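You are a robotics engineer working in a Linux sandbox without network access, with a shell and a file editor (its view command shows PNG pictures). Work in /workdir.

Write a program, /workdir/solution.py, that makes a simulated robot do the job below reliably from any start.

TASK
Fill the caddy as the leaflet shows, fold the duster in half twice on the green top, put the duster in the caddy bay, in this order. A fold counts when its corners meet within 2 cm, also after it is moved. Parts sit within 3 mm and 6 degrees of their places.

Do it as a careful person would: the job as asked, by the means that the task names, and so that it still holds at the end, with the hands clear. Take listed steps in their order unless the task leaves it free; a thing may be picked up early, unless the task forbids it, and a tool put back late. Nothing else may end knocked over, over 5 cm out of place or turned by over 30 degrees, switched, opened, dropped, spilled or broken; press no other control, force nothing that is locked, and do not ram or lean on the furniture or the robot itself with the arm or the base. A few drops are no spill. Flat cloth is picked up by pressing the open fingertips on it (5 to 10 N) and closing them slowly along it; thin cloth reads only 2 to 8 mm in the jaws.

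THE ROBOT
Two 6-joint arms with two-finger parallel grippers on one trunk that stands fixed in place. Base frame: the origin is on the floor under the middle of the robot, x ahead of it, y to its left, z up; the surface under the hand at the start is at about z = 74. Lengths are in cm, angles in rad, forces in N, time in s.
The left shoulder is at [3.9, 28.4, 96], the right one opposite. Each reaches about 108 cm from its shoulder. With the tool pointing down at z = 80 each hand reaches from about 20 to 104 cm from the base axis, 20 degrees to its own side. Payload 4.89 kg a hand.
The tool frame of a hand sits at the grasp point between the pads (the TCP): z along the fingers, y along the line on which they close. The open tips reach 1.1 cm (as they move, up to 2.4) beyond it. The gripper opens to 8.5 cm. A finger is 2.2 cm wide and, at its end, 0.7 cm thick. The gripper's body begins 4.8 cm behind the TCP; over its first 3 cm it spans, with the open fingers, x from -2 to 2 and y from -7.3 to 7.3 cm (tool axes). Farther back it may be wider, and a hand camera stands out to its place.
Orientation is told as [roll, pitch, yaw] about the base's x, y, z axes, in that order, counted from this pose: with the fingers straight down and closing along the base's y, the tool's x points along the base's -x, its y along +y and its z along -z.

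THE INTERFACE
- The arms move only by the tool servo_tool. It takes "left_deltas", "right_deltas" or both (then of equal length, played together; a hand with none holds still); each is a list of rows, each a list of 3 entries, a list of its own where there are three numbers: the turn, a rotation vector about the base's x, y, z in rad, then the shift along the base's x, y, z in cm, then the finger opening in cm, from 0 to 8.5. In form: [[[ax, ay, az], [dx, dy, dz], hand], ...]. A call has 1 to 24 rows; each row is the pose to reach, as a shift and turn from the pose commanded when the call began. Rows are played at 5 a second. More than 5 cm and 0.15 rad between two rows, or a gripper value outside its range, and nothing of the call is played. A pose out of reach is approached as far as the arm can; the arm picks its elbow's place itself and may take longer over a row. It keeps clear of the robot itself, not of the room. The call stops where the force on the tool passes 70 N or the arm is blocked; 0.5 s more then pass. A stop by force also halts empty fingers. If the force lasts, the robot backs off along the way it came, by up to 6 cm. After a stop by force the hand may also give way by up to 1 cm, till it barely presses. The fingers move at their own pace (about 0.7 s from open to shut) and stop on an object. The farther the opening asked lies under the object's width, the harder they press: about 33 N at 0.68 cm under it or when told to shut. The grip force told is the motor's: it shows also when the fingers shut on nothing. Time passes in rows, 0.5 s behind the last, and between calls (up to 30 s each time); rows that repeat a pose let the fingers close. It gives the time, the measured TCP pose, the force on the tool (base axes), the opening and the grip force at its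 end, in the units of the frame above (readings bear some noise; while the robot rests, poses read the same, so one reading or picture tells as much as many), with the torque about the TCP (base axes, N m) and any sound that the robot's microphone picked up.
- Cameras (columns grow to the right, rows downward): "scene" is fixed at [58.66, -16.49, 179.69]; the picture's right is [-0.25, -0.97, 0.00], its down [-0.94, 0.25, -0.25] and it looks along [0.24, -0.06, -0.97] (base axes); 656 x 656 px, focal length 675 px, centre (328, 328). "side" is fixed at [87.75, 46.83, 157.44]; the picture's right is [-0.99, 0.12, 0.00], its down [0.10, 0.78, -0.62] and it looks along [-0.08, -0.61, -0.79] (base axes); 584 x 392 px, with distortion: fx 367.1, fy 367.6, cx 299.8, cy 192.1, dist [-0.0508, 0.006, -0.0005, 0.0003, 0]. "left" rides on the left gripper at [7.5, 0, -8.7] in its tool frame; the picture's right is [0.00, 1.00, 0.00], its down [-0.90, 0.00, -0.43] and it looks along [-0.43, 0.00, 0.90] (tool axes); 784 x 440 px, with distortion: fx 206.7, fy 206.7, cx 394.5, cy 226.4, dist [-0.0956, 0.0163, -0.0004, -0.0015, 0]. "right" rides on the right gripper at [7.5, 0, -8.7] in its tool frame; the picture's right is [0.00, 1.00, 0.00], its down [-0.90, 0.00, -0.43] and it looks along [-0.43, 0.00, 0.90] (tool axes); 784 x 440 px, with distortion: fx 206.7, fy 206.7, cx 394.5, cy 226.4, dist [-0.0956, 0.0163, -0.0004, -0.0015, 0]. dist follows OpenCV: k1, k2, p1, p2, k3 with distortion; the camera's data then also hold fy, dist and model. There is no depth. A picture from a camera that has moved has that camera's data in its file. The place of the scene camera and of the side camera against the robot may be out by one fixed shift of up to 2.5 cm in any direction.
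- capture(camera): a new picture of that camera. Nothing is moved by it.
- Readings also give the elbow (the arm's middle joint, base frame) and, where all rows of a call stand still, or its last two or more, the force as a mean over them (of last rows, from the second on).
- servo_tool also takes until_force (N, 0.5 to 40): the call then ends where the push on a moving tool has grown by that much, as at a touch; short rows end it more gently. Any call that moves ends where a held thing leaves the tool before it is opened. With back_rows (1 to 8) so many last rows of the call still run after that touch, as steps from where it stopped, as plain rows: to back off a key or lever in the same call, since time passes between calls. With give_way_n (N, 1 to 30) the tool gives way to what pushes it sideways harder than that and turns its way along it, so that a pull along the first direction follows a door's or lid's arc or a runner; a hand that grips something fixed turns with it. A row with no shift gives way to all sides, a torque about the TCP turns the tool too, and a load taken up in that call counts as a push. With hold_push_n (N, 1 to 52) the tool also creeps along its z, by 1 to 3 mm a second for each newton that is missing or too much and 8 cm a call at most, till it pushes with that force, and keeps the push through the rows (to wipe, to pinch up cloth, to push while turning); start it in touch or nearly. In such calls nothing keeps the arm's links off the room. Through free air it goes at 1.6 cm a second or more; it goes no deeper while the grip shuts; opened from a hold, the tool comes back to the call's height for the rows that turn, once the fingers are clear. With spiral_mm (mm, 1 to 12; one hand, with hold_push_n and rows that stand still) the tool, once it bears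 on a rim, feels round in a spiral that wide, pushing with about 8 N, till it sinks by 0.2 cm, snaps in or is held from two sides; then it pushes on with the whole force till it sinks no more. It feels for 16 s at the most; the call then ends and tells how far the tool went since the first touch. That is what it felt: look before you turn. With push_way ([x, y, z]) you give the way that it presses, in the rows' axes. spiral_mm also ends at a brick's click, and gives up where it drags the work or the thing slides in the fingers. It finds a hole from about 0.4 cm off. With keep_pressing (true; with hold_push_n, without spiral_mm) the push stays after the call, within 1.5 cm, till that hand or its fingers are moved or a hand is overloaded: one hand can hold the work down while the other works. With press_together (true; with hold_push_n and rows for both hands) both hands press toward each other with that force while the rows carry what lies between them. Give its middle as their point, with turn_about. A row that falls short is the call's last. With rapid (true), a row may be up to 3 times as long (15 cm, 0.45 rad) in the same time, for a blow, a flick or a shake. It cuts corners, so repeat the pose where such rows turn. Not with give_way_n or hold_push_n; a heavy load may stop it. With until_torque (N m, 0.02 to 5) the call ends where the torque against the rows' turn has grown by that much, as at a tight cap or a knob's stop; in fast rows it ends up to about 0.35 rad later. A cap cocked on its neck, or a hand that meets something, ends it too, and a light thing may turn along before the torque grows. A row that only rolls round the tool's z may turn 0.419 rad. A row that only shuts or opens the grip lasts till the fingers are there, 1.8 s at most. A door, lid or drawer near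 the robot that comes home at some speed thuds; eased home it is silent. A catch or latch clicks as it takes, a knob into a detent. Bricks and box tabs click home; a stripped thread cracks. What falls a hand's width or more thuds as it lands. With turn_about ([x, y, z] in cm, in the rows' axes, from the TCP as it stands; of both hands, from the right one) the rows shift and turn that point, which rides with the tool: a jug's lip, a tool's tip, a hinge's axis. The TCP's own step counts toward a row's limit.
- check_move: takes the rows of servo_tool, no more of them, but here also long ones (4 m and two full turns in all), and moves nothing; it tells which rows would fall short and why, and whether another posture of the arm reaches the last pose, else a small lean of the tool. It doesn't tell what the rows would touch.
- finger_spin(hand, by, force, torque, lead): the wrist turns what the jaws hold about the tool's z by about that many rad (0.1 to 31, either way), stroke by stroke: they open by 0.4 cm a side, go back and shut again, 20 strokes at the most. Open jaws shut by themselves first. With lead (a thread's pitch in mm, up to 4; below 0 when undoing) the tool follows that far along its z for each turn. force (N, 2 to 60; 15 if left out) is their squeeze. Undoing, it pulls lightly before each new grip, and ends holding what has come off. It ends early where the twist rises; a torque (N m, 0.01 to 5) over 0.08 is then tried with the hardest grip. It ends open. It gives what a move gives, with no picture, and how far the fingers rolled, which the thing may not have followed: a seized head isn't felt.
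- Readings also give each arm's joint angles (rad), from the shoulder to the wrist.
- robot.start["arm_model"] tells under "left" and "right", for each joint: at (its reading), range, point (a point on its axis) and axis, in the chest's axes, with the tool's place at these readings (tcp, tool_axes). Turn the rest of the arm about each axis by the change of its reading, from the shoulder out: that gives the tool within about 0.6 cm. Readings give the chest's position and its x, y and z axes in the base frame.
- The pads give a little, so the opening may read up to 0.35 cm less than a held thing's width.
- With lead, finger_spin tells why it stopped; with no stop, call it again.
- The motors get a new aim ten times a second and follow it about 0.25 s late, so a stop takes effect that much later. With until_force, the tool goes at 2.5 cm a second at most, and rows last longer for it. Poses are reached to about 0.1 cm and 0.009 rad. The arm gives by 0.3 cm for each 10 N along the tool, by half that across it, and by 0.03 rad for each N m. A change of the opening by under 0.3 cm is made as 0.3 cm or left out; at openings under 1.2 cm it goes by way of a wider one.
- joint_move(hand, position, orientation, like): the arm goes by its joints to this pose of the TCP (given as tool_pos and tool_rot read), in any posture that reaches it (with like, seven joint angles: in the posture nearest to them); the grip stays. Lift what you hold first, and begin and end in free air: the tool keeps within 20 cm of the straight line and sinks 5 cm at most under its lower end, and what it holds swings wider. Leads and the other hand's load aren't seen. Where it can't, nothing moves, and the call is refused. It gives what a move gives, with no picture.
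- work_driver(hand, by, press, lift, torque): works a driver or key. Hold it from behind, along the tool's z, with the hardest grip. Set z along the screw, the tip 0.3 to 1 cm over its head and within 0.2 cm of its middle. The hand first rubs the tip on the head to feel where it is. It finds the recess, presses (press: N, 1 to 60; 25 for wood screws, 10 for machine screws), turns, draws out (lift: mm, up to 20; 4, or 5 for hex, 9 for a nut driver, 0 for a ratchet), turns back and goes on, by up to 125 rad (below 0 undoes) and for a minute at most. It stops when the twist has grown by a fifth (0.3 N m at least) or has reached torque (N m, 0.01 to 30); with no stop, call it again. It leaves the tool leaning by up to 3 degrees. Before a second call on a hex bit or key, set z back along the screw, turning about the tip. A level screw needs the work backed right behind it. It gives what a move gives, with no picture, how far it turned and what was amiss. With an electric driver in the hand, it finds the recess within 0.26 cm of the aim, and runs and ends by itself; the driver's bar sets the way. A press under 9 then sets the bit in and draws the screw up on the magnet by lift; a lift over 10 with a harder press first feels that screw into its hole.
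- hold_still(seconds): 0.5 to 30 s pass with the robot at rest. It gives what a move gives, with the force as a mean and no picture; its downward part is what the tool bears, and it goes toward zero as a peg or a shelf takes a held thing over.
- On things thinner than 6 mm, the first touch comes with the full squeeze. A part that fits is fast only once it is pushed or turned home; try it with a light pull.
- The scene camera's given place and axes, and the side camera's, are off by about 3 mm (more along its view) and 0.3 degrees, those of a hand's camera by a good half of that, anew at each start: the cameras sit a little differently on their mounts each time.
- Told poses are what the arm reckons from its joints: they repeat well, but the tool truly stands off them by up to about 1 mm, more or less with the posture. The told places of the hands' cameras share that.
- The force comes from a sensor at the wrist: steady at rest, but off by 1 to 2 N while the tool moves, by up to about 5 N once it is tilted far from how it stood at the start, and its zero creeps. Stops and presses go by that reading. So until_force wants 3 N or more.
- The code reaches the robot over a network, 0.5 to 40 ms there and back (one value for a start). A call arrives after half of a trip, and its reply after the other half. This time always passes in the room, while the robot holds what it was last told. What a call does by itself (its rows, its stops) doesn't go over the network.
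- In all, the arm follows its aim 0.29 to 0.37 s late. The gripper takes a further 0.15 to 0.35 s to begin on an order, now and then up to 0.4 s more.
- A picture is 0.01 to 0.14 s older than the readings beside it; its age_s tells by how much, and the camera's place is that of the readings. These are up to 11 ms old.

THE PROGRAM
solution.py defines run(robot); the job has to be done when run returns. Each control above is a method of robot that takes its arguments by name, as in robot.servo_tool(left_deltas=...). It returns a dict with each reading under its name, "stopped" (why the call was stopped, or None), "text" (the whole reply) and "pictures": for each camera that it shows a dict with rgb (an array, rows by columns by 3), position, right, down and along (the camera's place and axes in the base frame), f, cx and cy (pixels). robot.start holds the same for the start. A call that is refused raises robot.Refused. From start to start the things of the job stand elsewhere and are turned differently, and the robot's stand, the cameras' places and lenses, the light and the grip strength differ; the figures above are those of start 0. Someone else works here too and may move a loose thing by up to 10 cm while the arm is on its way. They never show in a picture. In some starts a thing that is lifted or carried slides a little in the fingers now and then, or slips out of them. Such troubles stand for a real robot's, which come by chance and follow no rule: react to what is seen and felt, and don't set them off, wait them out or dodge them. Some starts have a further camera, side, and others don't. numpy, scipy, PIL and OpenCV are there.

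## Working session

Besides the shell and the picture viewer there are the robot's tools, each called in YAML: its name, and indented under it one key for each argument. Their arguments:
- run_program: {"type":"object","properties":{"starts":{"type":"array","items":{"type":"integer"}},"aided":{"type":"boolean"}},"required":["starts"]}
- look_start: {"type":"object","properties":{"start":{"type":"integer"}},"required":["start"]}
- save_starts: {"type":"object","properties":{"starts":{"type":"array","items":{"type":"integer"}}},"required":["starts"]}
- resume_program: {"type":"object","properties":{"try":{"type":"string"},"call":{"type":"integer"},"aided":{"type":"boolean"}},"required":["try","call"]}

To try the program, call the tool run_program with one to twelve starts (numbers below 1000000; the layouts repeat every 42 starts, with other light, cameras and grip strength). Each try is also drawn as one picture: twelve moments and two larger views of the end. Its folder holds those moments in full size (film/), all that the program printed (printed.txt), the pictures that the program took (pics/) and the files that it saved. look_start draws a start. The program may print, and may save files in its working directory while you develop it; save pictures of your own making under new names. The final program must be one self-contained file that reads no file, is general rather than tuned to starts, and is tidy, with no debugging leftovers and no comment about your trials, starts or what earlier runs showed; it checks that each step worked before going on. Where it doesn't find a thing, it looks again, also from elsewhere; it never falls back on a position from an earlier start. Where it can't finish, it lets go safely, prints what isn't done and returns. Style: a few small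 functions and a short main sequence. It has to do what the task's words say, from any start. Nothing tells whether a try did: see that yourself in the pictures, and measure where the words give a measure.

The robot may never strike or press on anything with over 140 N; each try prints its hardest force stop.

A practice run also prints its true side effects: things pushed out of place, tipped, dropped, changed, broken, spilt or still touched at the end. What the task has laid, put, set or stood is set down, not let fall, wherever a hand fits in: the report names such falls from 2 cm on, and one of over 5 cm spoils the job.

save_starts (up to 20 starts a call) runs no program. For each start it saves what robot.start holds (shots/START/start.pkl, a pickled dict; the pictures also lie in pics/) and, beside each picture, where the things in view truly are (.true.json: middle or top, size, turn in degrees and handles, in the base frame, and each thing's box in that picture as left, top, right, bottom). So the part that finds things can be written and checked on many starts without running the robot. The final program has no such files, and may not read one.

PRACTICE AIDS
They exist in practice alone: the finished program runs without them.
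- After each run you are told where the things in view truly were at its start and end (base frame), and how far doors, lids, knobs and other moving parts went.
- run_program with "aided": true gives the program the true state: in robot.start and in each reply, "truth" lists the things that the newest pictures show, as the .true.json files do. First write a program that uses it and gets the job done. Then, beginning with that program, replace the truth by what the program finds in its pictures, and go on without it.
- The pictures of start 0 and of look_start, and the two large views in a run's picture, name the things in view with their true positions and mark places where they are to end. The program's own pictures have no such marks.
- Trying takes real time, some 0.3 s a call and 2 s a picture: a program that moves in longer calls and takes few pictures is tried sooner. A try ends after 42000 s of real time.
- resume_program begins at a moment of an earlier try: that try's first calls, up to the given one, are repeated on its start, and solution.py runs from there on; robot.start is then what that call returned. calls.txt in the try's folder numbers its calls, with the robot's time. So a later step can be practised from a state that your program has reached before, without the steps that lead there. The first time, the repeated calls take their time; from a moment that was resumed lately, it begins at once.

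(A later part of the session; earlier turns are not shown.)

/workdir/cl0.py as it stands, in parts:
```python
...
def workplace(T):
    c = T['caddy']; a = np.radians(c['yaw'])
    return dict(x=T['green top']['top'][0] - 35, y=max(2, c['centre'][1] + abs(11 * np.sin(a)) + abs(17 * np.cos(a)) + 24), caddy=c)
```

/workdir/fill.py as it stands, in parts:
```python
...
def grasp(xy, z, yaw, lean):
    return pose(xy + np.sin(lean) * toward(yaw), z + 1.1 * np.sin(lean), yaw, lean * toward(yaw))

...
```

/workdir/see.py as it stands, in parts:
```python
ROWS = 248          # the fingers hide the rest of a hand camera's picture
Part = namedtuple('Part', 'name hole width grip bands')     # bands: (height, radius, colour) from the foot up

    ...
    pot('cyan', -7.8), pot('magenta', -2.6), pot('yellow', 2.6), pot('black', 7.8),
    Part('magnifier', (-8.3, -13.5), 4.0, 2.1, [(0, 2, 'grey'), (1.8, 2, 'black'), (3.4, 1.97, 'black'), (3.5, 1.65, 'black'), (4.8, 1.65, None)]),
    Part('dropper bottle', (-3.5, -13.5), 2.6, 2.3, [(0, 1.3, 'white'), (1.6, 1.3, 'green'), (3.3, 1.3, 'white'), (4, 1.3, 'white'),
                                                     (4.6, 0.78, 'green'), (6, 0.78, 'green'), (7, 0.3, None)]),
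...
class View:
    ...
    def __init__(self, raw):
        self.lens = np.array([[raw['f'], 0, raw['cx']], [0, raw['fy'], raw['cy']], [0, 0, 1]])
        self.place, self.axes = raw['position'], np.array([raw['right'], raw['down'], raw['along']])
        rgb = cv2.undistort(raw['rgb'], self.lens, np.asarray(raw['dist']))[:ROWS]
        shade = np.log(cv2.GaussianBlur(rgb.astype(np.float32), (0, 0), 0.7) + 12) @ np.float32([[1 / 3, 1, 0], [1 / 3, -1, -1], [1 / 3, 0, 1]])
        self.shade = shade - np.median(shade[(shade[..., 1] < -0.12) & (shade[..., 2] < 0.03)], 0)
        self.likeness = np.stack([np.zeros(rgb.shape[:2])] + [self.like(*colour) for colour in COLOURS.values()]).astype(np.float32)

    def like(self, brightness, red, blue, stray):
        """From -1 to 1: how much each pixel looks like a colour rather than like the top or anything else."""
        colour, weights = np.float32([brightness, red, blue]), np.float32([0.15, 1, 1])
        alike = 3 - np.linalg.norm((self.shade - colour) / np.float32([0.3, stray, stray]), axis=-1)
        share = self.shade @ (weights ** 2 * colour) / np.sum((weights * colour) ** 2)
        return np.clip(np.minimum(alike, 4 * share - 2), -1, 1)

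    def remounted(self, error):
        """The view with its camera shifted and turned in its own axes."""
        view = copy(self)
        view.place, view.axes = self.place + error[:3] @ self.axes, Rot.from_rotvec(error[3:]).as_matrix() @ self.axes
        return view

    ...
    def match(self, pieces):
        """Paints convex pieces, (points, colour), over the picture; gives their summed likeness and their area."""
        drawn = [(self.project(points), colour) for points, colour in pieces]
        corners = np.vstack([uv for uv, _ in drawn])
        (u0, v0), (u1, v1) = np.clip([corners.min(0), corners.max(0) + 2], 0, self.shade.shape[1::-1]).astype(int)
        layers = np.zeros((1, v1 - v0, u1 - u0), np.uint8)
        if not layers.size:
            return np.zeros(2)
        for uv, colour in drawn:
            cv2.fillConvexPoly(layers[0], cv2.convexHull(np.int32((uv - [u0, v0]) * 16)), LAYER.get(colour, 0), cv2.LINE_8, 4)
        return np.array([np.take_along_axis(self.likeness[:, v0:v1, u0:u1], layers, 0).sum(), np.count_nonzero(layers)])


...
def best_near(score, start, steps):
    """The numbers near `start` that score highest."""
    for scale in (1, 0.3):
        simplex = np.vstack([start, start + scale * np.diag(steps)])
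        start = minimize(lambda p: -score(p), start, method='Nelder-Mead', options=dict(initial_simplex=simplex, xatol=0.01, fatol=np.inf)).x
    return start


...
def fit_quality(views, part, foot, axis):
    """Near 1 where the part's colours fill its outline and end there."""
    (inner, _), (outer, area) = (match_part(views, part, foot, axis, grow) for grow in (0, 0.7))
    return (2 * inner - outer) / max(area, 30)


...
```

```bash
cd /workdir; mkdir -p src; cat > src/1_arms.py <<'E'
"""Fills the proofing caddy, folds the duster twice and lays it in the caddy's bay.

Lengths are in cm and angles in rad, in the base frame; heights count from the green top.
"""
from collections import namedtuple
from copy import copy
from itertools import combinations, permutations

import cv2
import numpy as np
from scipy.ndimage import gaussian_filter1d, minimum_filter1d
from scipy.optimize import minimize
from scipy.spatial.transform import Rotation as Rot

TOP = 74.0
HANDS = ('left', 'right')
SIGN = {'left': 1, 'right': -1}
BASES = {'left': np.array([6.0, 42.0, 96.0]), 'right': np.array([6.0, -42.0, 96.0])}
FINGER = 2.35       # from the TCP to the shut fingertips
UP = np.array([0, 0, 1.0])
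HAND_DOWN = np.diag([-1.0, 1.0, -1.0])
DOWNWARD = dict(push_way=[0, 0, -1])


class Stuck(Exception):
    """A step of the job could not be done."""


# ---------------------------------------------------------------- geometry

def length(v):
    return np.linalg.norm(v, axis=-1)


def unit(v):
    return v / np.maximum(length(v), 1e-9)[..., None]


def cross2(a, b):
    return a[..., 0] * b[..., 1] - a[..., 1] * b[..., 0]


def angle_of(v):
    return np.arctan2(v[..., 1], v[..., 0])


def toward(angle):
    return np.stack([np.cos(angle), np.sin(angle)], -1)


def turned(v, angle):
    return np.asarray(v) @ [toward(angle), toward(angle + np.pi / 2)]


def wrap(angle):
    return (angle + np.pi) % (2 * np.pi) - np.pi


# ---------------------------------------------------------------- the arms

def pose(xy, height, yaw=0.0, tilt=(0.0, 0.0)):
    """A hand's pose: its fingertips' place, its roll about the fingers, and the way and angle that they lean."""
    return np.r_[xy, TOP + height, yaw, tilt].astype(float)


def moved(q, dx=0.0, dy=0.0, dz=0.0):
    return q + [dx, dy, dz, 0, 0, 0]


def tool_of(q):
    """The TCP and the tool axes of a pose."""
    axes = (Rot.from_rotvec([q[5], -q[4], 0]) * Rot.from_euler('z', q[3])).as_matrix() @ HAND_DOWN
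    return q[:3] - FINGER * axes[:, 2], axes


def pose_of(tip, axes, near):
    """The pose with these tool axes; its roll is counted within half a turn of `near`."""
    q = np.r_[tip, 0, unit(axes[:2, 2]) * np.arccos(min(1, -axes[2, 2]))]
    twist = (tool_of(q)[1] @ HAND_DOWN).T @ axes @ HAND_DOWN
    q[3] = near + wrap(angle_of(twist[:, 0]) - near)
    return q


def heading(hand, place):
    """The direction of the plane in which an arm reaches for a place."""
    v = place[:2] - BASES[hand][:2]
    return angle_of(v) + SIGN[hand] * np.arcsin(min(1, 13.3 / length(v)))


def in_reach(hand, q):
    tcp, axes = tool_of(q)
    wrist = tcp - 24.2 * axes[:, 2]
    way = toward(heading(hand, wrist))
    wrist = wrist - 10 * unit(np.cross(axes[:, 2], [-way[1], way[0], 0])) - BASES[hand]
    return np.hypot(wrist[:2] @ way, wrist[2]) < 80 and abs(q[3] - angle_of(way)) < 2.8


def within_reach(hand, q):
    """The pose, leaning outward as far as the arm needs."""
    step = np.r_[0, 0, 0, 0, 0.02 * toward(heading(hand, q))]
    return next((q + k * step for k in range(55) if in_reach(hand, q + k * step)), q)


def rise(gap):
    """How much shorter the fingers are when open."""
    return 5.67 - np.sqrt(32.5 - (gap / 2 - 0.6) ** 2)


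class Arms:
    """The robot, moved by poses. Each move tells whether it ran to its end."""

    def __init__(self, robot):
        self.robot, self.state = robot, robot.start
        self.grip = {hand: min(8.5, self.opening(hand)) for hand in HANDS}
        self.mounting = {hand: np.zeros(6) for hand in HANDS}

    def opening(self, hand):
        return self.state[hand + '_opening']

    def at(self, hand):
        axes = Rot.from_euler('xyz', self.state[hand + '_tool_rot']).as_matrix() @ HAND_DOWN
        tip = self.state[hand + '_tool_pos'] + FINGER * axes[:, 2]
        return pose_of(tip, axes, heading(hand, tip))

    def play(self, rows, **options):
        """Plays rows of {hand: (pose, opening)}."""
        last = {hand: self.at(hand) for hand in rows[0]}
        for first in range(0, len(rows), 24):
            deltas = {hand + '_deltas': [] for hand in last}
            for hand in last:
                place0, axes0 = tool_of(last[hand])
                for row in rows[first:first + 24]:
                    last[hand], self.grip[hand] = row[hand]
                    place, axes = tool_of(last[hand])
                    turn = Rot.from_matrix(axes @ axes0.T).as_rotvec()
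                    deltas[hand + '_deltas'].append([turn.tolist(), (place - place0).tolist(), float(self.grip[hand])])
            try:
                self.state = self.robot.servo_tool(**deltas, **options)
            except self.robot.Refused:
                log('   REFUSED', __import__('sys').exc_info()[1])
                return False
            if self.state['stopped']:
                log('   stopped', self.state['stopped'][8:70]) if not options else None
                return False
        log('   SHORT', *[np.r_[q, self.at(h)] for h, q in last.items()]) if any(length(q[:3] - self.at(h)[:3]) > 2 for h, q in last.items()) else None
        return all(length(q[:3] - self.at(hand)[:3]) < 2 for hand, q in last.items())

    def move(self, *waypoints, step=4.5, grip=None, settle=0, **options):
        """Moves in straight lines through waypoints of {hand: pose}, then rests for `settle` rows."""
        last = {hand: self.at(hand) for hand in waypoints[0]}
        rows = []
        for point in waypoints:
            point = {hand: within_reach(hand, q) for hand, q in point.items()}
            spans = [q - last[hand] for hand, q in point.items()]
            count = 1 + int(max(max(length(span[:3]) / step, length(span[3:]) / 0.135) for span in spans))
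            rows += [{hand: (last[hand] + (q - last[hand]) * k / count, self.grip[hand] if grip is None else grip)
                      for hand, q in point.items()} for k in range(1, count + 1)]
            last = point
        return self.play(rows + rows[-1:] * settle, **options)

    def lift(self, hands, by, **options):
        return self.move({hand: moved(self.at(hand), dz=by) for hand in hands}, **options)

    def set_grip(self, hands, opening, rows=3, **options):
        return self.play([{hand: (self.at(hand), opening) for hand in hands}] * rows, **options)

    def park_other(self, hand):
        """Takes the other hand out of this one's way."""
        other = HANDS[hand == 'left']
        rest = pose([46, 52 * SIGN[other]], 28)
        if length(self.at(other) - rest) > 1:
            self.move({other: rest})

    def look(self, hand, q=None):
        """A view from the hand's camera, taken at a pose if one is given."""
        if q is not None:
            self.move({hand: q}, grip=8.5, settle=2)
        reply = self.robot.capture(camera=hand)
        keep(reply, hand)  #D
        return View(reply['pictures'][hand]).remounted(self.mounting[hand])

E
cat > src/2_see.py <<'E'

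# ---------------------------------------------------------------- seeing

# Brightness, red over green and blue over green (logarithms, counted from the green top's), and how far the ratios stray.
COLOURS = {
    'cyan': (-0.3, -1.0, 0.46, 0.25), 'magenta': (-0.2, 1.25, 0.7, 0.17), 'yellow': (-0.05, 0.34, -1.1, 0.2),
    'black': (-0.9, 0.15, 0.14, 0.08), 'grey': (-0.1, 0.13, 0.12, 0.05), 'white': (0.2, 0.19, 0.09, 0.05),
    'green': (-0.7, -0.58, -0.3, 0.15), 'brown': (-0.8, 0.53, -0.11, 0.07), 'purple': (-0.7, 0.43, 0.7, 0.12),
    'red': (-0.5, 1.2, 0.06, 0.14), 'orange': (-0.3, 0.76, -0.34, 0.11), 'wood': (-0.1, 0.44, -0.16, 0.07),
    'glass': (-0.6, 0.0, 0.0, 0.08)}
LAYER = {colour: k + 1 for k, colour in enumerate(COLOURS)}
CLEAR_ROWS = 248    # the fingers hide the rest of a hand camera's picture
CIRCLE = toward(np.linspace(0, 2 * np.pi, 24, endpoint=False))


class View:
    """A hand camera's picture, freed of distortion and sorted by colour."""

    def __init__(self, picture):
        self.lens = np.array([[picture['f'], 0, picture['cx']], [0, picture['fy'], picture['cy']], [0, 0, 1]])
        self.place = picture['position']
        self.axes = np.array([picture['right'], picture['down'], picture['along']])
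        rgb = cv2.undistort(picture['rgb'], self.lens, np.asarray(picture['dist']))[:CLEAR_ROWS]
        light = np.log(cv2.GaussianBlur(rgb.astype(np.float32), (0, 0), 0.7) + 12)
        shade = light @ np.float32([[1 / 3, 1, 0], [1 / 3, -1, -1], [1 / 3, 0, 1]])
        greenish = (shade[..., 1] < -0.12) & (shade[..., 2] < 0.03)
        self.shade = shade - np.median(shade[greenish] if greenish.any() else shade[0], 0)
        self.likeness = np.float32([np.zeros(rgb.shape[:2])] + [self.like(*colour) for colour in COLOURS.values()])

    def like(self, brightness, red, blue, stray):
        """From -1 to 1: how much each pixel looks like a colour rather than like the top or anything else."""
        colour, weights = np.float32([brightness, red, blue]), np.float32([0.15, 1, 1])
        alike = 3 - length((self.shade - colour) / np.float32([0.3, stray, stray]))
        share = self.shade @ (weights ** 2 * colour) / np.sum((weights * colour) ** 2)
        return np.clip(np.minimum(alike, 4 * share - 2), -1, 1)

    def remounted(self, error):
        """The view with its camera shifted and turned in its own axes."""
        view = copy(self)
        view.place = self.place + error[:3] @ self.axes
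        view.axes = Rot.from_rotvec(error[3:]).as_matrix() @ self.axes
        return view

    def pixels(self, points):
        seen = (points - self.place) @ self.axes.T @ self.lens.T
        return seen[..., :2] / np.maximum(seen[..., 2:], 1.0)

    def points(self, pixels, height):
        rays = np.c_[pixels, np.ones(len(pixels))] @ np.linalg.inv(self.lens).T @ self.axes
        return self.place + rays * (TOP + height - self.place[2]) / np.minimum(rays[:, 2:], -0.01)

    def patches(self, colours, height):
        """The places of part-sized patches of these colours, supposing that they are at this height."""
        mask = self.likeness[[LAYER[colour] for colour in colours]].max(0) > 0
        _, _, stats, middles = cv2.connectedComponentsWithStats(mask.astype(np.uint8))
        places, sizes = self.points(middles[1:], height), stats[1:, cv2.CC_STAT_AREA]
        areas = sizes * ((places - self.place) @ self.axes[2] / self.lens[0, 0]) ** 2
        return places[(sizes > 8) & (areas > 1.5) & (areas < 90) & (length(places - self.place) < 65)]

    def outline(self, likeness, height):
        """The border of the largest patch: points 0.25 apart, anticlockwise from above. None if it is small."""
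        mask = cv2.resize(likeness, None, fx=2, fy=2) > 0
        borders = cv2.findContours(mask.astype(np.uint8), cv2.RETR_EXTERNAL, cv2.CHAIN_APPROX_NONE)[0]
        if max(map(cv2.contourArea, borders), default=0) < 2000:
            return None
        border = self.points(max(borders, key=cv2.contourArea)[:, 0] / 2 - 0.25, height)[:, :2]
        border = gaussian_filter1d(border, 2, axis=0, mode='wrap')[::1 if area_of(border) > 0 else -1]
        along = np.r_[0, np.cumsum(length(np.diff(border, axis=0)))]
        return np.stack([np.interp(np.arange(0, along[-1], 0.25), along, values) for values in border.T], 1)

    def duster(self, height=0.2):
        return self.outline(self.likeness[LAYER['orange']], height)

    def match(self, pieces):
        """Paints convex pieces, (points, colour), over the picture; gives their summed likeness and their area."""
        drawn = [(self.pixels(points), colour) for points, colour in pieces]
        extent = np.vstack([uv for uv, _ in drawn])
        (u0, v0), (u1, v1) = np.clip([extent.min(0), extent.max(0) + 2], 0, self.shade.shape[1::-1]).astype(int)
        layers = np.zeros((1, v1 - v0, u1 - u0), np.uint8)
        if not layers.size:
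            return np.zeros(2)
        for uv, colour in drawn:
            cv2.fillConvexPoly(layers[0], cv2.convexHull(np.int32((uv - [u0, v0]) * 16)), LAYER[colour], cv2.LINE_8, 4)
        return np.array([np.take_along_axis(self.likeness[:, v0:v1, u0:u1], layers, 0).sum(), np.count_nonzero(layers)])


def area_of(outline):
    return cross2(outline, np.roll(outline, -1, 0)).sum() / 2


def best_near(score, start, steps):
    """The numbers near `start` that score highest."""
    shift = np.zeros(len(start))
    for size in (1, 0.3):
        options = dict(initial_simplex=np.vstack([shift, shift + size * np.eye(len(start))]), xatol=0.02, fatol=np.inf)
        shift = minimize(lambda p: -score(start + p * steps), shift, method='Nelder-Mead', options=options).x
    return start + shift * steps


def front_edge(view):
    """How far ahead the green top begins."""
    border = view.outline(0.11 - length(view.shade[..., 1:]), 0)
    x = border[abs(border[:, 1] - view.place[1]) < 14, 0]
    return np.median(x[x < np.percentile(x, 5) + 1])


# ---------------------------------------------------------------- the caddy and its parts

# hole: in the caddy's axes; width: in the jaws; grip: the fingertips' height; bands: (height, radius, colour) from the foot up
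Part = namedtuple('Part', 'name hole width grip bands')
Spot = namedtuple('Spot', 'foot axis')

PARTS = [   # in the leaflet's order
    *(Part(colour + ' ink pot', (x, -7.2), 3.2, 2.3, ((0, 1.6, 'glass'), (0.4, 1.6, colour), (4.2, 1.6, colour)))
      for colour, x in (('cyan', -7.8), ('magenta', -2.6), ('yellow', 2.6), ('black', 7.8))),
    Part('magnifier', (-8.3, -13.5), 4.0, 2.1,
         ((0, 2, 'grey'), (1.8, 2, 'black'), (3.4, 1.97, 'black'), (3.5, 1.65, 'black'), (4.8, 1.65, 'black'))),
    Part('dropper bottle', (-3.5, -13.5), 2.6, 2.3,
         ((0, 1.3, 'white'), (1.6, 1.3, 'green'), (3.3, 1.3, 'white'), (4, 1.3, 'white'), (4.6, 0.78, 'green'),
          (6, 0.78, 'green'), (7, 0.3, 'green'))),
    Part('dabber', (0.3, -13.5), 1.7, 2.6,
         tuple((z, r, 'brown') for z, r in ((0, 1.1), (1.4, 1.1), (1.5, 0.65), (3.9, 0.65), (4, 0.85), (5.2, 0.85)))),
    Part('crayon', (3.9, -13.5), 1.6, 2.1, tuple((z, r, 'purple') for z, r in ((0, 0.78), (3.6, 0.78), (4.6, 0.3)))),
    Part('stamp', (8.4, -13.5), 2.5, 2.6,
         tuple((z, r, 'red') for z, r in ((0, 1.8), (1.5, 1.8), (1.6, 0.75), (3.4, 0.75), (3.5, 1.25), (5, 1.25))))]
CADDY_CORNERS = [(x, y) for x in (-11, 11) for y in (-17, 17)]
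BAY, BAY_SIDE = (0, 6.1), 20.2
FLOOR, RIM = 0.8, 2.2       # heights in the caddy


def tall(part):
    return part.bands[-1][0]


def middle(part, spot):
    return spot.foot + spot.axis * tall(part) / 2


def stands(spot):
    return spot.axis[2] > 0.96


def on_caddy(caddy, xy):
    """A place given in the caddy's own axes; the caddy is (x, y, turn)."""
    return caddy[:2] + turned(xy, caddy[2])


def level(xy, height):
    return np.c_[xy, np.full(len(xy), TOP + height)]


def match_caddy(views, caddy):
    pieces = [(np.vstack([level(on_caddy(caddy, CADDY_CORNERS), height) for height in (0, RIM)]), 'wood')]
    for pot in PARTS[:4]:
        for radius, colour in ((2.2, pot.bands[1][2]), (1.65, 'wood')):
            pieces.append((level(on_caddy(caddy, pot.hole + radius * CIRCLE), RIM), colour))
    return sum(view.match(pieces) for view in views)


def find_caddy(views, last=None):
    """The caddy, sought where it was and by pairs of its coloured rings. None if it isn't in view."""
    guesses = [] if last is None else [last]
    for view in views:
        rings = [(pot.hole, place[:2]) for pot in PARTS[:3] for place in view.patches([pot.bands[1][2]], 3)]
        for (first, p), (second, q) in combinations(rings, 2):
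            if first != second and abs(length(q - p) - (second[0] - first[0])) < 2:
                guesses.append(np.r_[p - turned(first, angle_of(q - p)), angle_of(q - p)])
    if not guesses:
        return None

    def score(caddy):
        return match_caddy(views, caddy)[0]
    caddy = best_near(score, max(guesses, key=score), [0.6, 0.6, 0.04])
    likeness, area = match_caddy(views, caddy)
    log('   caddy?', caddy, likeness / max(area, 1), area) if likeness < 0.5 * area or area < 8000 else None
    return caddy if area > 5000 and likeness > 0.4 * area else None


def mounting_error(views, caddy):
    """The camera's shift and turn that make views from different sides agree about the caddy."""
    usual = np.repeat([0.15, 0.003], 3)

    def score(p):
        return match_caddy([view.remounted(p[:6]) for view in views], p[6:])[0] - 5 * np.sum((p[:6] / usual) ** 2)
    return best_near(score, np.r_[np.zeros(6), caddy], np.r_[usual, 0.15, 0.15, 0.005])[:6]


def match_part(views, part, spot, grow=0.0):
    across = unit(np.cross(spot.axis, [0.6, 0.7, 0.1]))
    ring = CIRCLE @ [across, np.cross(spot.axis, across)]
    ends = grow * np.linspace(-1, 1, len(part.bands))
    rims = [spot.foot + (z + end) * spot.axis + (radius + grow) * ring for (z, radius, _), end in zip(part.bands, ends)]
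    pieces = [(np.vstack(rims[k:k + 2]), band[2]) for k, band in enumerate(part.bands[:-1])]
    return sum(view.match(pieces if (view.place - middle(part, spot)) @ spot.axis > 0 else pieces[::-1]) for view in views)


def quality(views, part, spot):
    """Near 1 where the part's colours fill its outline and end there."""
    (inner, _), (outer, area) = (match_part(views, part, spot, grow) for grow in (0, 0.7))
    return (2 * inner - outer) / (area + 100)


def fit_upright(views, part, xy, height):
    def spot(p):
        return Spot(np.r_[p, TOP + height], UP)
    return spot(best_near(lambda p: match_part(views, part, spot(p))[0], xy, [0.5, 0.5]))


def fit_freely(views, part, guess):
    sideways = np.linalg.svd([guess.axis])[2][1:]

    def spot(p):
        axis = unit(guess.axis + p[3:] @ sideways)
        return Spot(p[:3] - axis * tall(part) / 2, axis)
    start = np.r_[middle(part, guess), 0, 0]
    return spot(best_near(lambda p: match_part(views, part, spot(p))[0], start, [0.5, 0.5, 1, 0.3, 0.3]))


def find_part(views, part, caddy, near=None):
    """Where a part stands or lies, if it is in view (and within reach of a push or a fall from `near`)."""
    colours = [colour for _, _, colour in part.bands if colour != 'glass']
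    places = [place for view in views for place in view.patches(colours, 2.5)
              if near is None or length(place[:2] - near[:2]) < 13]
    axes = [UP] + [np.r_[way, 0] for way in CIRCLE[::3]]
    guesses = [Spot(place - axis * tall(part) / 2, axis) for place in places for axis in axes]
    guesses.sort(key=lambda spot: -quality(views, part, spot))
    fits = [fit_freely(views, part, guess) for guess in guesses[:4]]
    for place in [middle(part, spot)[:2] for spot in fits[:2]]:
        on_it = np.all(abs(turned(place - caddy[:2], -caddy[2])) < [11, 17])
        fits += [fit_upright(views, part, place, height) for height in ((FLOOR, RIM) if on_it else (0,))]
    rated = [(quality(views, part, spot) + 0.08 * (spot.axis is UP), spot) for spot in fits]
    rating, spot = max(rated, key=lambda pair: pair[0], default=(0, None))
    keep_fit(part, rated, near)  #D
    return spot if rating > 0.4 else None

E
cat > src/3_fill.py <<'E'

class Bench:
    """What has been seen of the workplace."""
    front = caddy = None
    duster = np.array([75.0, 25.0])

    def __init__(self):
        self.spots = {}

    def hole(self, part):
        return on_caddy(self.caddy, part.hole)

    def see_caddy(self, views):
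        caddy = find_caddy(views, self.caddy)
        self.caddy = self.caddy if caddy is None else caddy
        return caddy is not None

    def is_seated(self, part):
        spot = self.spots.get(part)
        return (spot is not None and stands(spot) and spot.foot[2] < TOP + (FLOOR + RIM) / 2
                and length(spot.foot[:2] - self.hole(part)) < 0.5)

    def posts(self, without):
        """The other parts as upright cylinders: x, y, radius, top."""
        rows = [(*spot.foot[:2], part.bands[0][1], spot.foot[2] + tall(part)) if stands(spot) else
                (*middle(part, spot)[:2], tall(part) / 2, spot.foot[2] + part.bands[0][1])
                for part, spot in self.spots.items() if spot is not None and part != without]
        return np.array(rows + [(*self.duster, 10, TOP + 3)])

    def free_place(self, part):
        """A place on the top that both hands reach, as far as may be from everything else."""
        places = np.array([(self.front + dx, y) for dx in range(7, 21, 2) for y in range(-16, 10, 2)])
        posts = self.posts(part)
        from_parts = (length(places[:, None] - posts[:, :2]) - posts[:, 2]).min(1)
        from_caddy = length(np.maximum(abs(turned(places - self.caddy[:2], -self.caddy[2])) - [11, 17], 0))
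        return places[np.argmax(np.minimum(from_parts, from_caddy))]


def survey(arms, bench, shift=0.0):
    """Looks over the whole top for the caddy and the parts; gives the views."""
    views = []
    for hand, stations in (('left', [14]), ('right', [-10, -32, -54])):
        arms.park_other(hand)
        views += [arms.look(hand, pose([74 + shift, y + shift], 28, np.pi / 2)) for y in stations]
    if bench.see_caddy(views):
        bench.spots.update({part: find_part(views, part, bench.caddy) for part in PARTS if not bench.is_seated(part)})
    return views


def get_bearings(arms, bench):
    """Finds everything, and sets the right camera true by the caddy."""
    for shift in (0, 6, -6):
        views = survey(arms, bench, shift)
        if bench.caddy is None:
            continue
        block = on_caddy(bench.caddy, (0, -9))
        close = [arms.look('right', pose(block, 12, heading('right', block) + turn)) for turn in (1.3, 0, -1.3)]
        if bench.see_caddy(close):
            arms.mounting['right'] = mounting_error(close, bench.caddy)
            bench.front = np.median([front_edge(view.remounted(arms.mounting['right'])) for view in views[1:]])
            heap = views[0].duster(1.5)
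            bench.duster = bench.duster if heap is None else heap.mean(0)
            log('bearings', bench.front, bench.caddy, bench.duster, arms.mounting['right'] * [1, 1, 1, 57, 57, 57])
            return
    raise Stuck('the caddy was not found')


def look_closely(arms, hand, place):
    """Two views of a place, from its left and its right."""
    arms.park_other(hand)
    if arms.at(hand)[2] > TOP + 20:
        arms.move({hand: pose(place[:2], 22, heading(hand, place))})
    way = heading(hand, place)
    stations = [pose(place[:2] + turned([1, side], way), 12, way) for side in (7, -7)]
    return [arms.look(hand, q) for q in sorted(stations, key=lambda q: length(q[:2] - arms.at(hand)[:2]))]


# ---------------------------------------------------------------- filling the caddy

LEANS = np.radians([0, 10, 20, 30, 40])
Grasp = namedtuple('Grasp', 'room pose')


def clearance(q, gap, posts):
    """The least distance from a hand, taken as a set of balls, to the posts."""
    balls = [(0, 0, -7.5, 3.2), (0, 0, -14, 4.5), (7.5, 0, -9.5, 2.5)]
    for side in (-1, 1):
        balls += [(x, side * (gap / 2 + 0.35), z, 0.5) for x in (-0.7, 0.7) for z in (1.9, 0.8, -0.3, -1.4)]
        balls += [(0, side * (gap / 2 + 1.2), -2.4, 1.4), (0, side * (gap / 2 + 1.8), -4.8, 1.8)]
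    balls = np.array(balls)
    tcp, axes = tool_of(q)
    centres = (tcp + balls[:, :3] @ axes.T)[:, None]
    beside, above = length(centres[..., :2] - posts[:, :2]) - posts[:, 2], centres[..., 2] - posts[:, 3]
    return np.min(np.hypot(np.maximum(beside, 0), np.maximum(above, 0)) - balls[:, 3:])


def best_grasp(hand, xy, height, lean, gap, posts, yaws=None):
    """The roll with most room for a hand whose pads are at `xy` and whose fingertips' lowest edge is at `height`."""
    ahead = heading(hand, xy)
    grasps = [Grasp(-np.inf, None)]
    for yaw in ahead + (np.radians(range(-100, 101, 5)) if yaws is None else wrap(np.array(yaws) - ahead)):
        q = pose(xy + np.sin(lean) * toward(yaw), height + 1.1 * abs(np.sin(lean)), yaw, lean * toward(yaw))
        if in_reach(hand, q) and in_reach(hand, moved(q, dz=8)):
            grasps.append(Grasp(min(clearance(q, gap, posts), 1.2) - 0.15 * abs(yaw - ahead) - 0.4 * abs(lean), q))
    return max(grasps, key=lambda grasp: grasp.room)


def take_part(arms, hand, part, q):
    """Grips a part and lifts it clear of the others."""
    arms.move({hand: np.r_[q[:2], TOP + 11, q[3:]]}, grip=part.width + 1.6)
    if not arms.move({hand: q}, step=1.0, until_force=8):
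        arms.lift([hand], 0.3)
    if arms.at(hand)[2] < q[2] + 1.5:
        arms.set_grip([hand], part.width - 0.7, 4)
        log('   grip', arms.opening(hand)) if abs(arms.opening(hand) - part.width) > 0.2 else None
        return arms.opening(hand) > part.width - 0.5 and arms.lift([hand], 8.5, step=3)
    return False


def lower_part(arms, hand, q):
    """Lowers the held part till it touches; tells whether it came down to the pose."""
    if arms.move({hand: moved(q, dz=2.8)}, step=3, settle=1):
        arms.move({hand: moved(q, dz=-1.2)}, step=0.3, until_force=10)
    return arms.at(hand)[2] < q[2] + 0.7


def leave_part(arms, hand, part):
    arms.set_grip([hand], part.width + 0.9)
    arms.lift([hand], max(1, TOP + 12 - arms.at(hand)[2]), step=3)


def over_hole(bench, part, lean):
    return best_grasp('right', bench.hole(part), FLOOR + part.grip, lean, part.width + 0.9, bench.posts(part))


def insert(arms, bench, part, lean):
    """Carries the held part to its hole, sights the caddy once more and sets the part in."""
    for _ in range(3):
        q, hole = over_hole(bench, part, lean).pose, bench.hole(part)
        if q is None or not arms.move({'right': moved(q, dz=8)}, step=3.5, settle=2):
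            return
        if bench.see_caddy([arms.look('right')]) and length(bench.hole(part) - hole) < 1.5:
            break
    q = moved(q, *(bench.hole(part) - hole))
    if not lower_part(arms, 'right', q) and arms.opening('right') > part.width - 0.5:
        arms.set_grip(['right'], part.width - 0.7, hold_push_n=12, spiral_mm=4, **DOWNWARD)
        log('   spiral', (arms.at('right') - q)[:3])


def plan_standing(bench, hand, part):
    """The grasp of a standing part, its lean, and the pose that sets it down within better reach, if it needs that."""
    foot, posts, gap = bench.spots[part].foot, bench.posts(part), part.width + 1.6
    picks = {lean: best_grasp(hand, foot[:2], foot[2] - TOP + part.grip, lean, gap, posts) for lean in LEANS}
    room = {lean: min(picks[lean].room, over_hole(bench, part, lean).room) for lean in LEANS}
    lean = max(LEANS, key=room.get)
    if hand == 'right' and (room[lean] > -0.4 or length(foot[:2] - bench.free_place(part)) < 3):
        return picks[lean].pose, lean, None
    lean = max(LEANS, key=lambda lean: picks[lean].room)
    return picks[lean].pose, lean, best_grasp(hand, bench.free_place(part), part.grip, lean, gap, posts).pose


def plan_fallen(bench, hand, part):
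    """Stands a fallen part up by a quarter turn of the hand, or first lays it where there is room for that."""
    spot, posts, gap = bench.spots[part], bench.posts(part), part.width + 1.6
    radius, along, free = part.bands[0][1], angle_of(spot.axis), bench.free_place(part)
    held = spot.foot + (part.grip + 1) * spot.axis
    low = max(0.2, radius - 1.3)
    pick = best_grasp(hand, held[:2], low, -0.87, gap, posts, [along])
    if pick.room > -0.5 and middle(part, spot)[2] < TOP + radius + 0.5 and abs(spot.axis[2]) < 0.3:
        return pick.pose, None, best_grasp(hand, free, part.grip - 0.3, 0.7, gap, posts).pose
    height = max(low, held[2] - TOP - 1.2)
    picks = [best_grasp(hand, held[:2], height, lean, gap, posts, [along, along + np.pi]) for lean in LEANS[:3]]
    q = max(picks, key=lambda grasp: grasp.room).pose
    if q is None:
        return None, None, None
    lean = q[4:] @ toward(q[3])
    turns = [q[3] - along + heading(hand, free) + turn for turn in np.linspace(-2, 2, 9)]
    return q, None, best_grasp(hand, free, low, lean, gap, posts, turns).pose


def advance(arms, bench, hand, part):
    """Takes a part to its hole, or to a place and attitude from which it can go there."""
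    pick, lean, aside = (plan_standing if stands(bench.spots[part]) else plan_fallen)(bench, hand, part)
    log('  ', hand, 'pick', pick, 'aside', aside) if lean is None or aside is not None else None
    if pick is None or (lean is None and aside is None):
        return
    if take_part(arms, hand, part, pick):
        if aside is None:
            insert(arms, bench, part, lean)
        elif arms.move({hand: moved(aside, dz=10)}, step=3.5):
            lower_part(arms, hand, aside)
    bench.spots[part] = Spot(np.r_[arms.at(hand)[:2], TOP], UP)
    leave_part(arms, hand, part)


def seat(arms, bench, part):
    """Works on a part till it is seen to sit in its hole."""
    for attempt in range(16):
        if bench.spots.get(part) is None:
            survey(arms, bench, attempt % 3 * 4 - 4)
            continue
        place = middle(part, bench.spots[part])
        far = {hand: length(place[:2] - BASES[hand][:2]) for hand in HANDS}
        hand = 'right' if far['right'] < max(far['left'], 98) else 'left'
        views = look_closely(arms, hand, place)
        if length(place[:2] - bench.caddy[:2]) < 20:
            bench.see_caddy(views)
        bench.spots[part] = find_part(views, part, bench.caddy, place)
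        if bench.is_seated(part):
            return
        if bench.spots[part] is not None and length(middle(part, bench.spots[part]) - place) < 4:
            advance(arms, bench, hand, part)
    raise Stuck(f'the {part.name} is not in its hole')


def fill_caddy(arms, bench):
    for part in PARTS:
        seat(arms, bench, part)
    views = look_closely(arms, 'right', on_caddy(bench.caddy, (0, -10)))
    bench.see_caddy(views)
    for part in PARTS:
        bench.spots[part] = find_part(views, part, bench.caddy, bench.hole(part))
    for part in PARTS:
        if not bench.is_seated(part):
            seat(arms, bench, part)

E
cat > src/0_debug.py <<'E'
import pickle as _pickle
_LOG = open('log.txt', 'w'); _KEEP = []; _T = {}
_NAMES = dict(zip([p.name for p in PARTS], ['cyan ink pot','magenta ink pot','yellow ink pot','black ink pot','stand magnifier','dropper bottle','small dabber','marking crayon','round proof stamp']))
def log(*a):
    print(*[np.round(x, 2).tolist() if isinstance(x, (np.ndarray, float)) else x for x in a], file=_LOG, flush=True)
def keep(reply, hand):
    _T.update({t['name']: t for t in reply.get('truth', [])}); _T['t'] = reply.get('t')
    _KEEP.append(1)
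    _pickle.dump(dict(pic=reply['pictures'][hand], truth=reply.get('truth'), hand=hand, t=reply.get('t')), open('k%03d.pkl' % len(_KEEP), 'wb'))
def keep_fit(part, rated, near):
    r, s = max(rated, key=lambda p: p[0], default=(0, None)); t = _T.get(_NAMES[part.name])
    e = None if s is None or t is None else middle(part, s) - t['centre']
    bad = s is None or r < 0.55 or s.axis is not UP or (e is not None and length(e) > (0.6 if near is None else 0.2))
    log('  fit' + ('!' if bad else ''), len(_KEEP), part.name, 'far' if near is None else 'near', r, s and s.foot, s and (s.axis is UP or s.axis), 'err', e, t and t['tilt'])
def note(tag, c=None):
    d = _T.get('duster'); own = d and np.array(d['own_corners'])
    log(tag, 'k', len(_KEEP), 't', _T.get('t'), own, d and d['lies_open'])
    _T.setdefault('notes', []).append(dict(tag=tag, k=len(_KEEP), c=c, own=own)); _pickle.dump(_T['notes'], open('notes.pkl', 'wb'))
E
cat > dev.py <<'E'
import os,pickle,glob,sys,time
_d=os.getcwd(); os.chdir('/tmp'); exec(''.join(open(f).read() for f in sorted(glob.glob('/workdir/src/[1-4]*.py'))+['/workdir/src/0_debug.py'])); os.chdir(_d)
NAMES=list(_NAMES.values())
np.set_printoptions(precision=2,suppress=True,linewidth=170)
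def load(s): return pickle.load(open(f'data/{s}.pkl','rb'))
def K(run,k): return pickle.load(open(glob.glob(f'runs/{run}')[0]+'/k%03d.pkl'%k,'rb'))
STARTS=sorted(int(os.path.basename(f)[:-4]) for f in glob.glob('data/*.pkl'))
E
cat > t2.py <<'E'
exec(open('dev.py').read())
for s in STARTS[::2]:
    D=load(s); V=[View(d['pic']) for d in D if d['tag']=='survey']; t1=time.time()
    T={t['name']:t for d in D[:4] for t in d['truth']}; o=''; c=find_caddy(V)
    for n,part in zip(NAMES,PARTS):
        S=find_part(V,part,c); o+=' none' if S is None else f" {quality(V,part,S):.2f}/{length(middle(part,S)-T[n]['centre']):.1f}{'' if S.axis is UP else '*'}"
    print(s,o,round(time.time()-t1,1),[round(front_edge(v),2) for v in V[1:]],T['green top']['top'][0]-35,V[0].duster(1.5).mean(0),T['duster']['centre'])
E
python t2.py
```

```text
0  0.61/0.1 0.73/0.3 0.73/0.2 0.74/0.1 0.78/0.2 0.89/0.2 0.67/0.3 0.74/0.2 0.63/0.3 3.9 [np.float64(56.63), np.float64(56.62), np.float64(56.8)] 57.0 [71.38 15.18] [71.7, 15.1, 76.1]
7  0.68/0.2 0.71/0.1 0.73/0.2 0.71/0.1 0.77/0.1 0.94/0.2 0.60/0.3 0.61/0.4 0.62/0.4 4.1 [np.float64(51.6), np.float64(51.75), np.float64(51.66)] 52.0 [72.78 34.95] [74.1, 34.1, 76.3]
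14  0.73/0.6 0.70/0.6 0.76/0.5 0.75/0.5 0.75/0.7 0.68/63.5* 0.70/0.6 0.61/0.5 0.64/0.4 3.8 [np.float64(56.53), np.float64(56.69), np.float64(56.68)] 57.0 [70.79 15.41] [71.3, 14.4, 75.8]
17  0.67/0.2 0.70/0.7* 0.71/0.2 0.76/0.2 0.77/0.3 0.85/0.2 none 0.59/0.3 0.66/0.3 3.9 [np.float64(56.64), np.float64(56.58), np.float64(56.82)] 57.0 [79.88 26.32] [79.3, 26.6, 76.4]
```

```bash
cd /workdir && ls && ls src && wc -l src/* && cat src/1_arms.py
```

```text
arms.py
base.py
cam.py
cl.py
cl0.py
cvis.py
data
dev.py
exp.py
fill.py
flat.py
mont.py
old
pics
rep.sh
runs
see.py
shots
showv.py
snap.py
solution.py
src
st.py
start0
t1.py
t2.py
t3.py
top.py
truth.py
v
0_debug.py
1_arms.py
2_see.py
3_fill.py
   18 src/0_debug.py
  181 src/1_arms.py
  235 src/2_see.py
  226 src/3_fill.py
  660 total
"""Fills the proofing caddy, folds the duster twice and lays it in the caddy's bay.

Lengths are in cm and angles in rad, in the base frame; heights count from the green top.
"""
from collections import namedtuple
from copy import copy
from itertools import combinations, permutations

import cv2
import numpy as np
from scipy.ndimage import gaussian_filter1d, minimum_filter1d
from scipy.optimize import minimize
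from scipy.spatial.transform import Rotation as Rot

TOP = 74.0
HANDS = ('left', 'right')
SIGN = {'left': 1, 'right': -1}
BASES = {'left': np.array([6.0, 42.0, 96.0]), 'right': np.array([6.0, -42.0, 96.0])}
FINGER = 2.35       # from the TCP to the shut fingertips
UP = np.array([0, 0, 1.0])
HAND_DOWN = np.diag([-1.0, 1.0, -1.0])
DOWNWARD = dict(push_way=[0, 0, -1])


class Stuck(Exception):
    """A step of the job could not be done."""


# ---------------------------------------------------------------- geometry

def length(v):
    return np.linalg.norm(v, axis=-1)


def unit(v):
    return v / np.maximum(length(v), 1e-9)[..., None]


def cross2(a, b):
    return a[..., 0] * b[..., 1] - a[..., 1] * b[..., 0]


def angle_of(v):
    return np.arctan2(v[..., 1], v[..., 0])


def toward(angle):
    return np.stack([np.cos(angle), np.sin(angle)], -1)


def turned(v, angle):
    return np.asarray(v) @ [toward(angle), toward(angle + np.pi / 2)]


def wrap(angle):
    return (angle + np.pi) % (2 * np.pi) - np.pi


# ---------------------------------------------------------------- the arms

def pose(xy, height, yaw=0.0, tilt=(0.0, 0.0)):
    """A hand's pose: its fingertips' place, its roll about the fingers, and the way and angle that they lean."""
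    return np.r_[xy, TOP + height, yaw, tilt].astype(float)


def moved(q, dx=0.0, dy=0.0, dz=0.0):
    return q + [dx, dy, dz, 0, 0, 0]


def tool_of(q):
    """The TCP and the tool axes of a pose."""
    axes = (Rot.from_rotvec([q[5], -q[4], 0]) * Rot.from_euler('z', q[3])).as_matrix() @ HAND_DOWN
    return q[:3] - FINGER * axes[:, 2], axes


def pose_of(tip, axes, near):
    """The pose with these tool axes; its roll is counted within half a turn of `near`."""
    q = np.r_[tip, 0, unit(axes[:2, 2]) * np.arccos(min(1, -axes[2, 2]))]
    twist = (tool_of(q)[1] @ HAND_DOWN).T @ axes @ HAND_DOWN
    q[3] = near + wrap(angle_of(twist[:, 0]) - near)
    return q


def heading(hand, place):
    """The direction of the plane in which an arm reaches for a place."""
    v = place[:2] - BASES[hand][:2]
    return angle_of(v) + SIGN[hand] * np.arcsin(min(1, 13.3 / length(v)))


def in_reach(hand, q):
    tcp, axes = tool_of(q)
    wrist = tcp - 24.2 * axes[:, 2]
    way = toward(heading(hand, wrist))
    wrist = wrist - 10 * unit(np.cross(axes[:, 2], [-way[1], way[0], 0])) - BASES[hand]
    return np.hypot(wrist[:2] @ way, wrist[2]) < 80 and abs(q[3] - angle_of(way)) < 2.8


def within_reach(hand, q):
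    """The pose, leaning outward as far as the arm needs."""
    step = np.r_[0, 0, 0, 0, 0.02 * toward(heading(hand, q))]
    return next((q + k * step for k in range(55) if in_reach(hand, q + k * step)), q)


def rise(gap):
    """How much shorter the fingers are when open."""
    return 5.67 - np.sqrt(32.5 - (gap / 2 - 0.6) ** 2)


class Arms:
    """The robot, moved by poses. Each move tells whether it ran to its end."""

    def __init__(self, robot):
        self.robot, self.state = robot, robot.start
        self.grip = {hand: min(8.5, self.opening(hand)) for hand in HANDS}
        self.mounting = {hand: np.zeros(6) for hand in HANDS}

    def opening(self, hand):
        return self.state[hand + '_opening']

    def at(self, hand):
        axes = Rot.from_euler('xyz', self.state[hand + '_tool_rot']).as_matrix() @ HAND_DOWN
        tip = self.state[hand + '_tool_pos'] + FINGER * axes[:, 2]
        return pose_of(tip, axes, heading(hand, tip))

    def play(self, rows, **options):
        """Plays rows of {hand: (pose, opening)}."""
        last = {hand: self.at(hand) for hand in rows[0]}
        for first in range(0, len(rows), 24):
            deltas = {hand + '_deltas': [] for hand in last}
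            for hand in last:
                place0, axes0 = tool_of(last[hand])
                for row in rows[first:first + 24]:
                    last[hand], self.grip[hand] = row[hand]
                    place, axes = tool_of(last[hand])
                    turn = Rot.from_matrix(axes @ axes0.T).as_rotvec()
                    deltas[hand + '_deltas'].append([turn.tolist(), (place - place0).tolist(), float(self.grip[hand])])
            try:
                self.state = self.robot.servo_tool(**deltas, **options)
            except self.robot.Refused:
                log('   REFUSED', __import__('sys').exc_info()[1])
                return False
            if self.state['stopped']:
                log('   stopped', self.state['stopped'][8:70]) if not options else None
                return False
        log('   SHORT', *[np.r_[q, self.at(h)] for h, q in last.items()]) if any(length(q[:3] - self.at(h)[:3]) > 2 for h, q in last.items()) else None
        return all(length(q[:3] - self.at(hand)[:3]) < 2 for hand, q in last.items())

    def move(self, *waypoints, step=4.5, grip=None, settle=0, **options):
        """Moves in straight lines through waypoints of {hand: pose}, then rests for `settle` rows."""
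        last = {hand: self.at(hand) for hand in waypoints[0]}
        rows = []
        for point in waypoints:
            point = {hand: within_reach(hand, q) for hand, q in point.items()}
            spans = [q - last[hand] for hand, q in point.items()]
            count = 1 + int(max(max(length(span[:3]) / step, length(span[3:]) / 0.135) for span in spans))
            rows += [{hand: (last[hand] + (q - last[hand]) * k / count, self.grip[hand] if grip is None else grip)
                      for hand, q in point.items()} for k in range(1, count + 1)]
            last = point
        return self.play(rows + rows[-1:] * settle, **options)

    def lift(self, hands, by, **options):
        return self.move({hand: moved(self.at(hand), dz=by) for hand in hands}, **options)

    def set_grip(self, hands, opening, rows=3, **options):
        return self.play([{hand: (self.at(hand), opening) for hand in hands}] * rows, **options)

    def park_other(self, hand):
        """Takes the other hand out of this one's way."""
        other = HANDS[hand == 'left']
        rest = pose([46, 52 * SIGN[other]], 28)
        if length(self.at(other) - rest) > 1:
            self.move({other: rest})

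    def look(self, hand, q=None):
        """A view from the hand's camera, taken at a pose if one is given."""
        if q is not None:
            self.move({hand: q}, grip=8.5, settle=2)
        reply = self.robot.capture(camera=hand)
        keep(reply, hand)  #D
        return View(reply['pictures'][hand]).remounted(self.mounting[hand])
```

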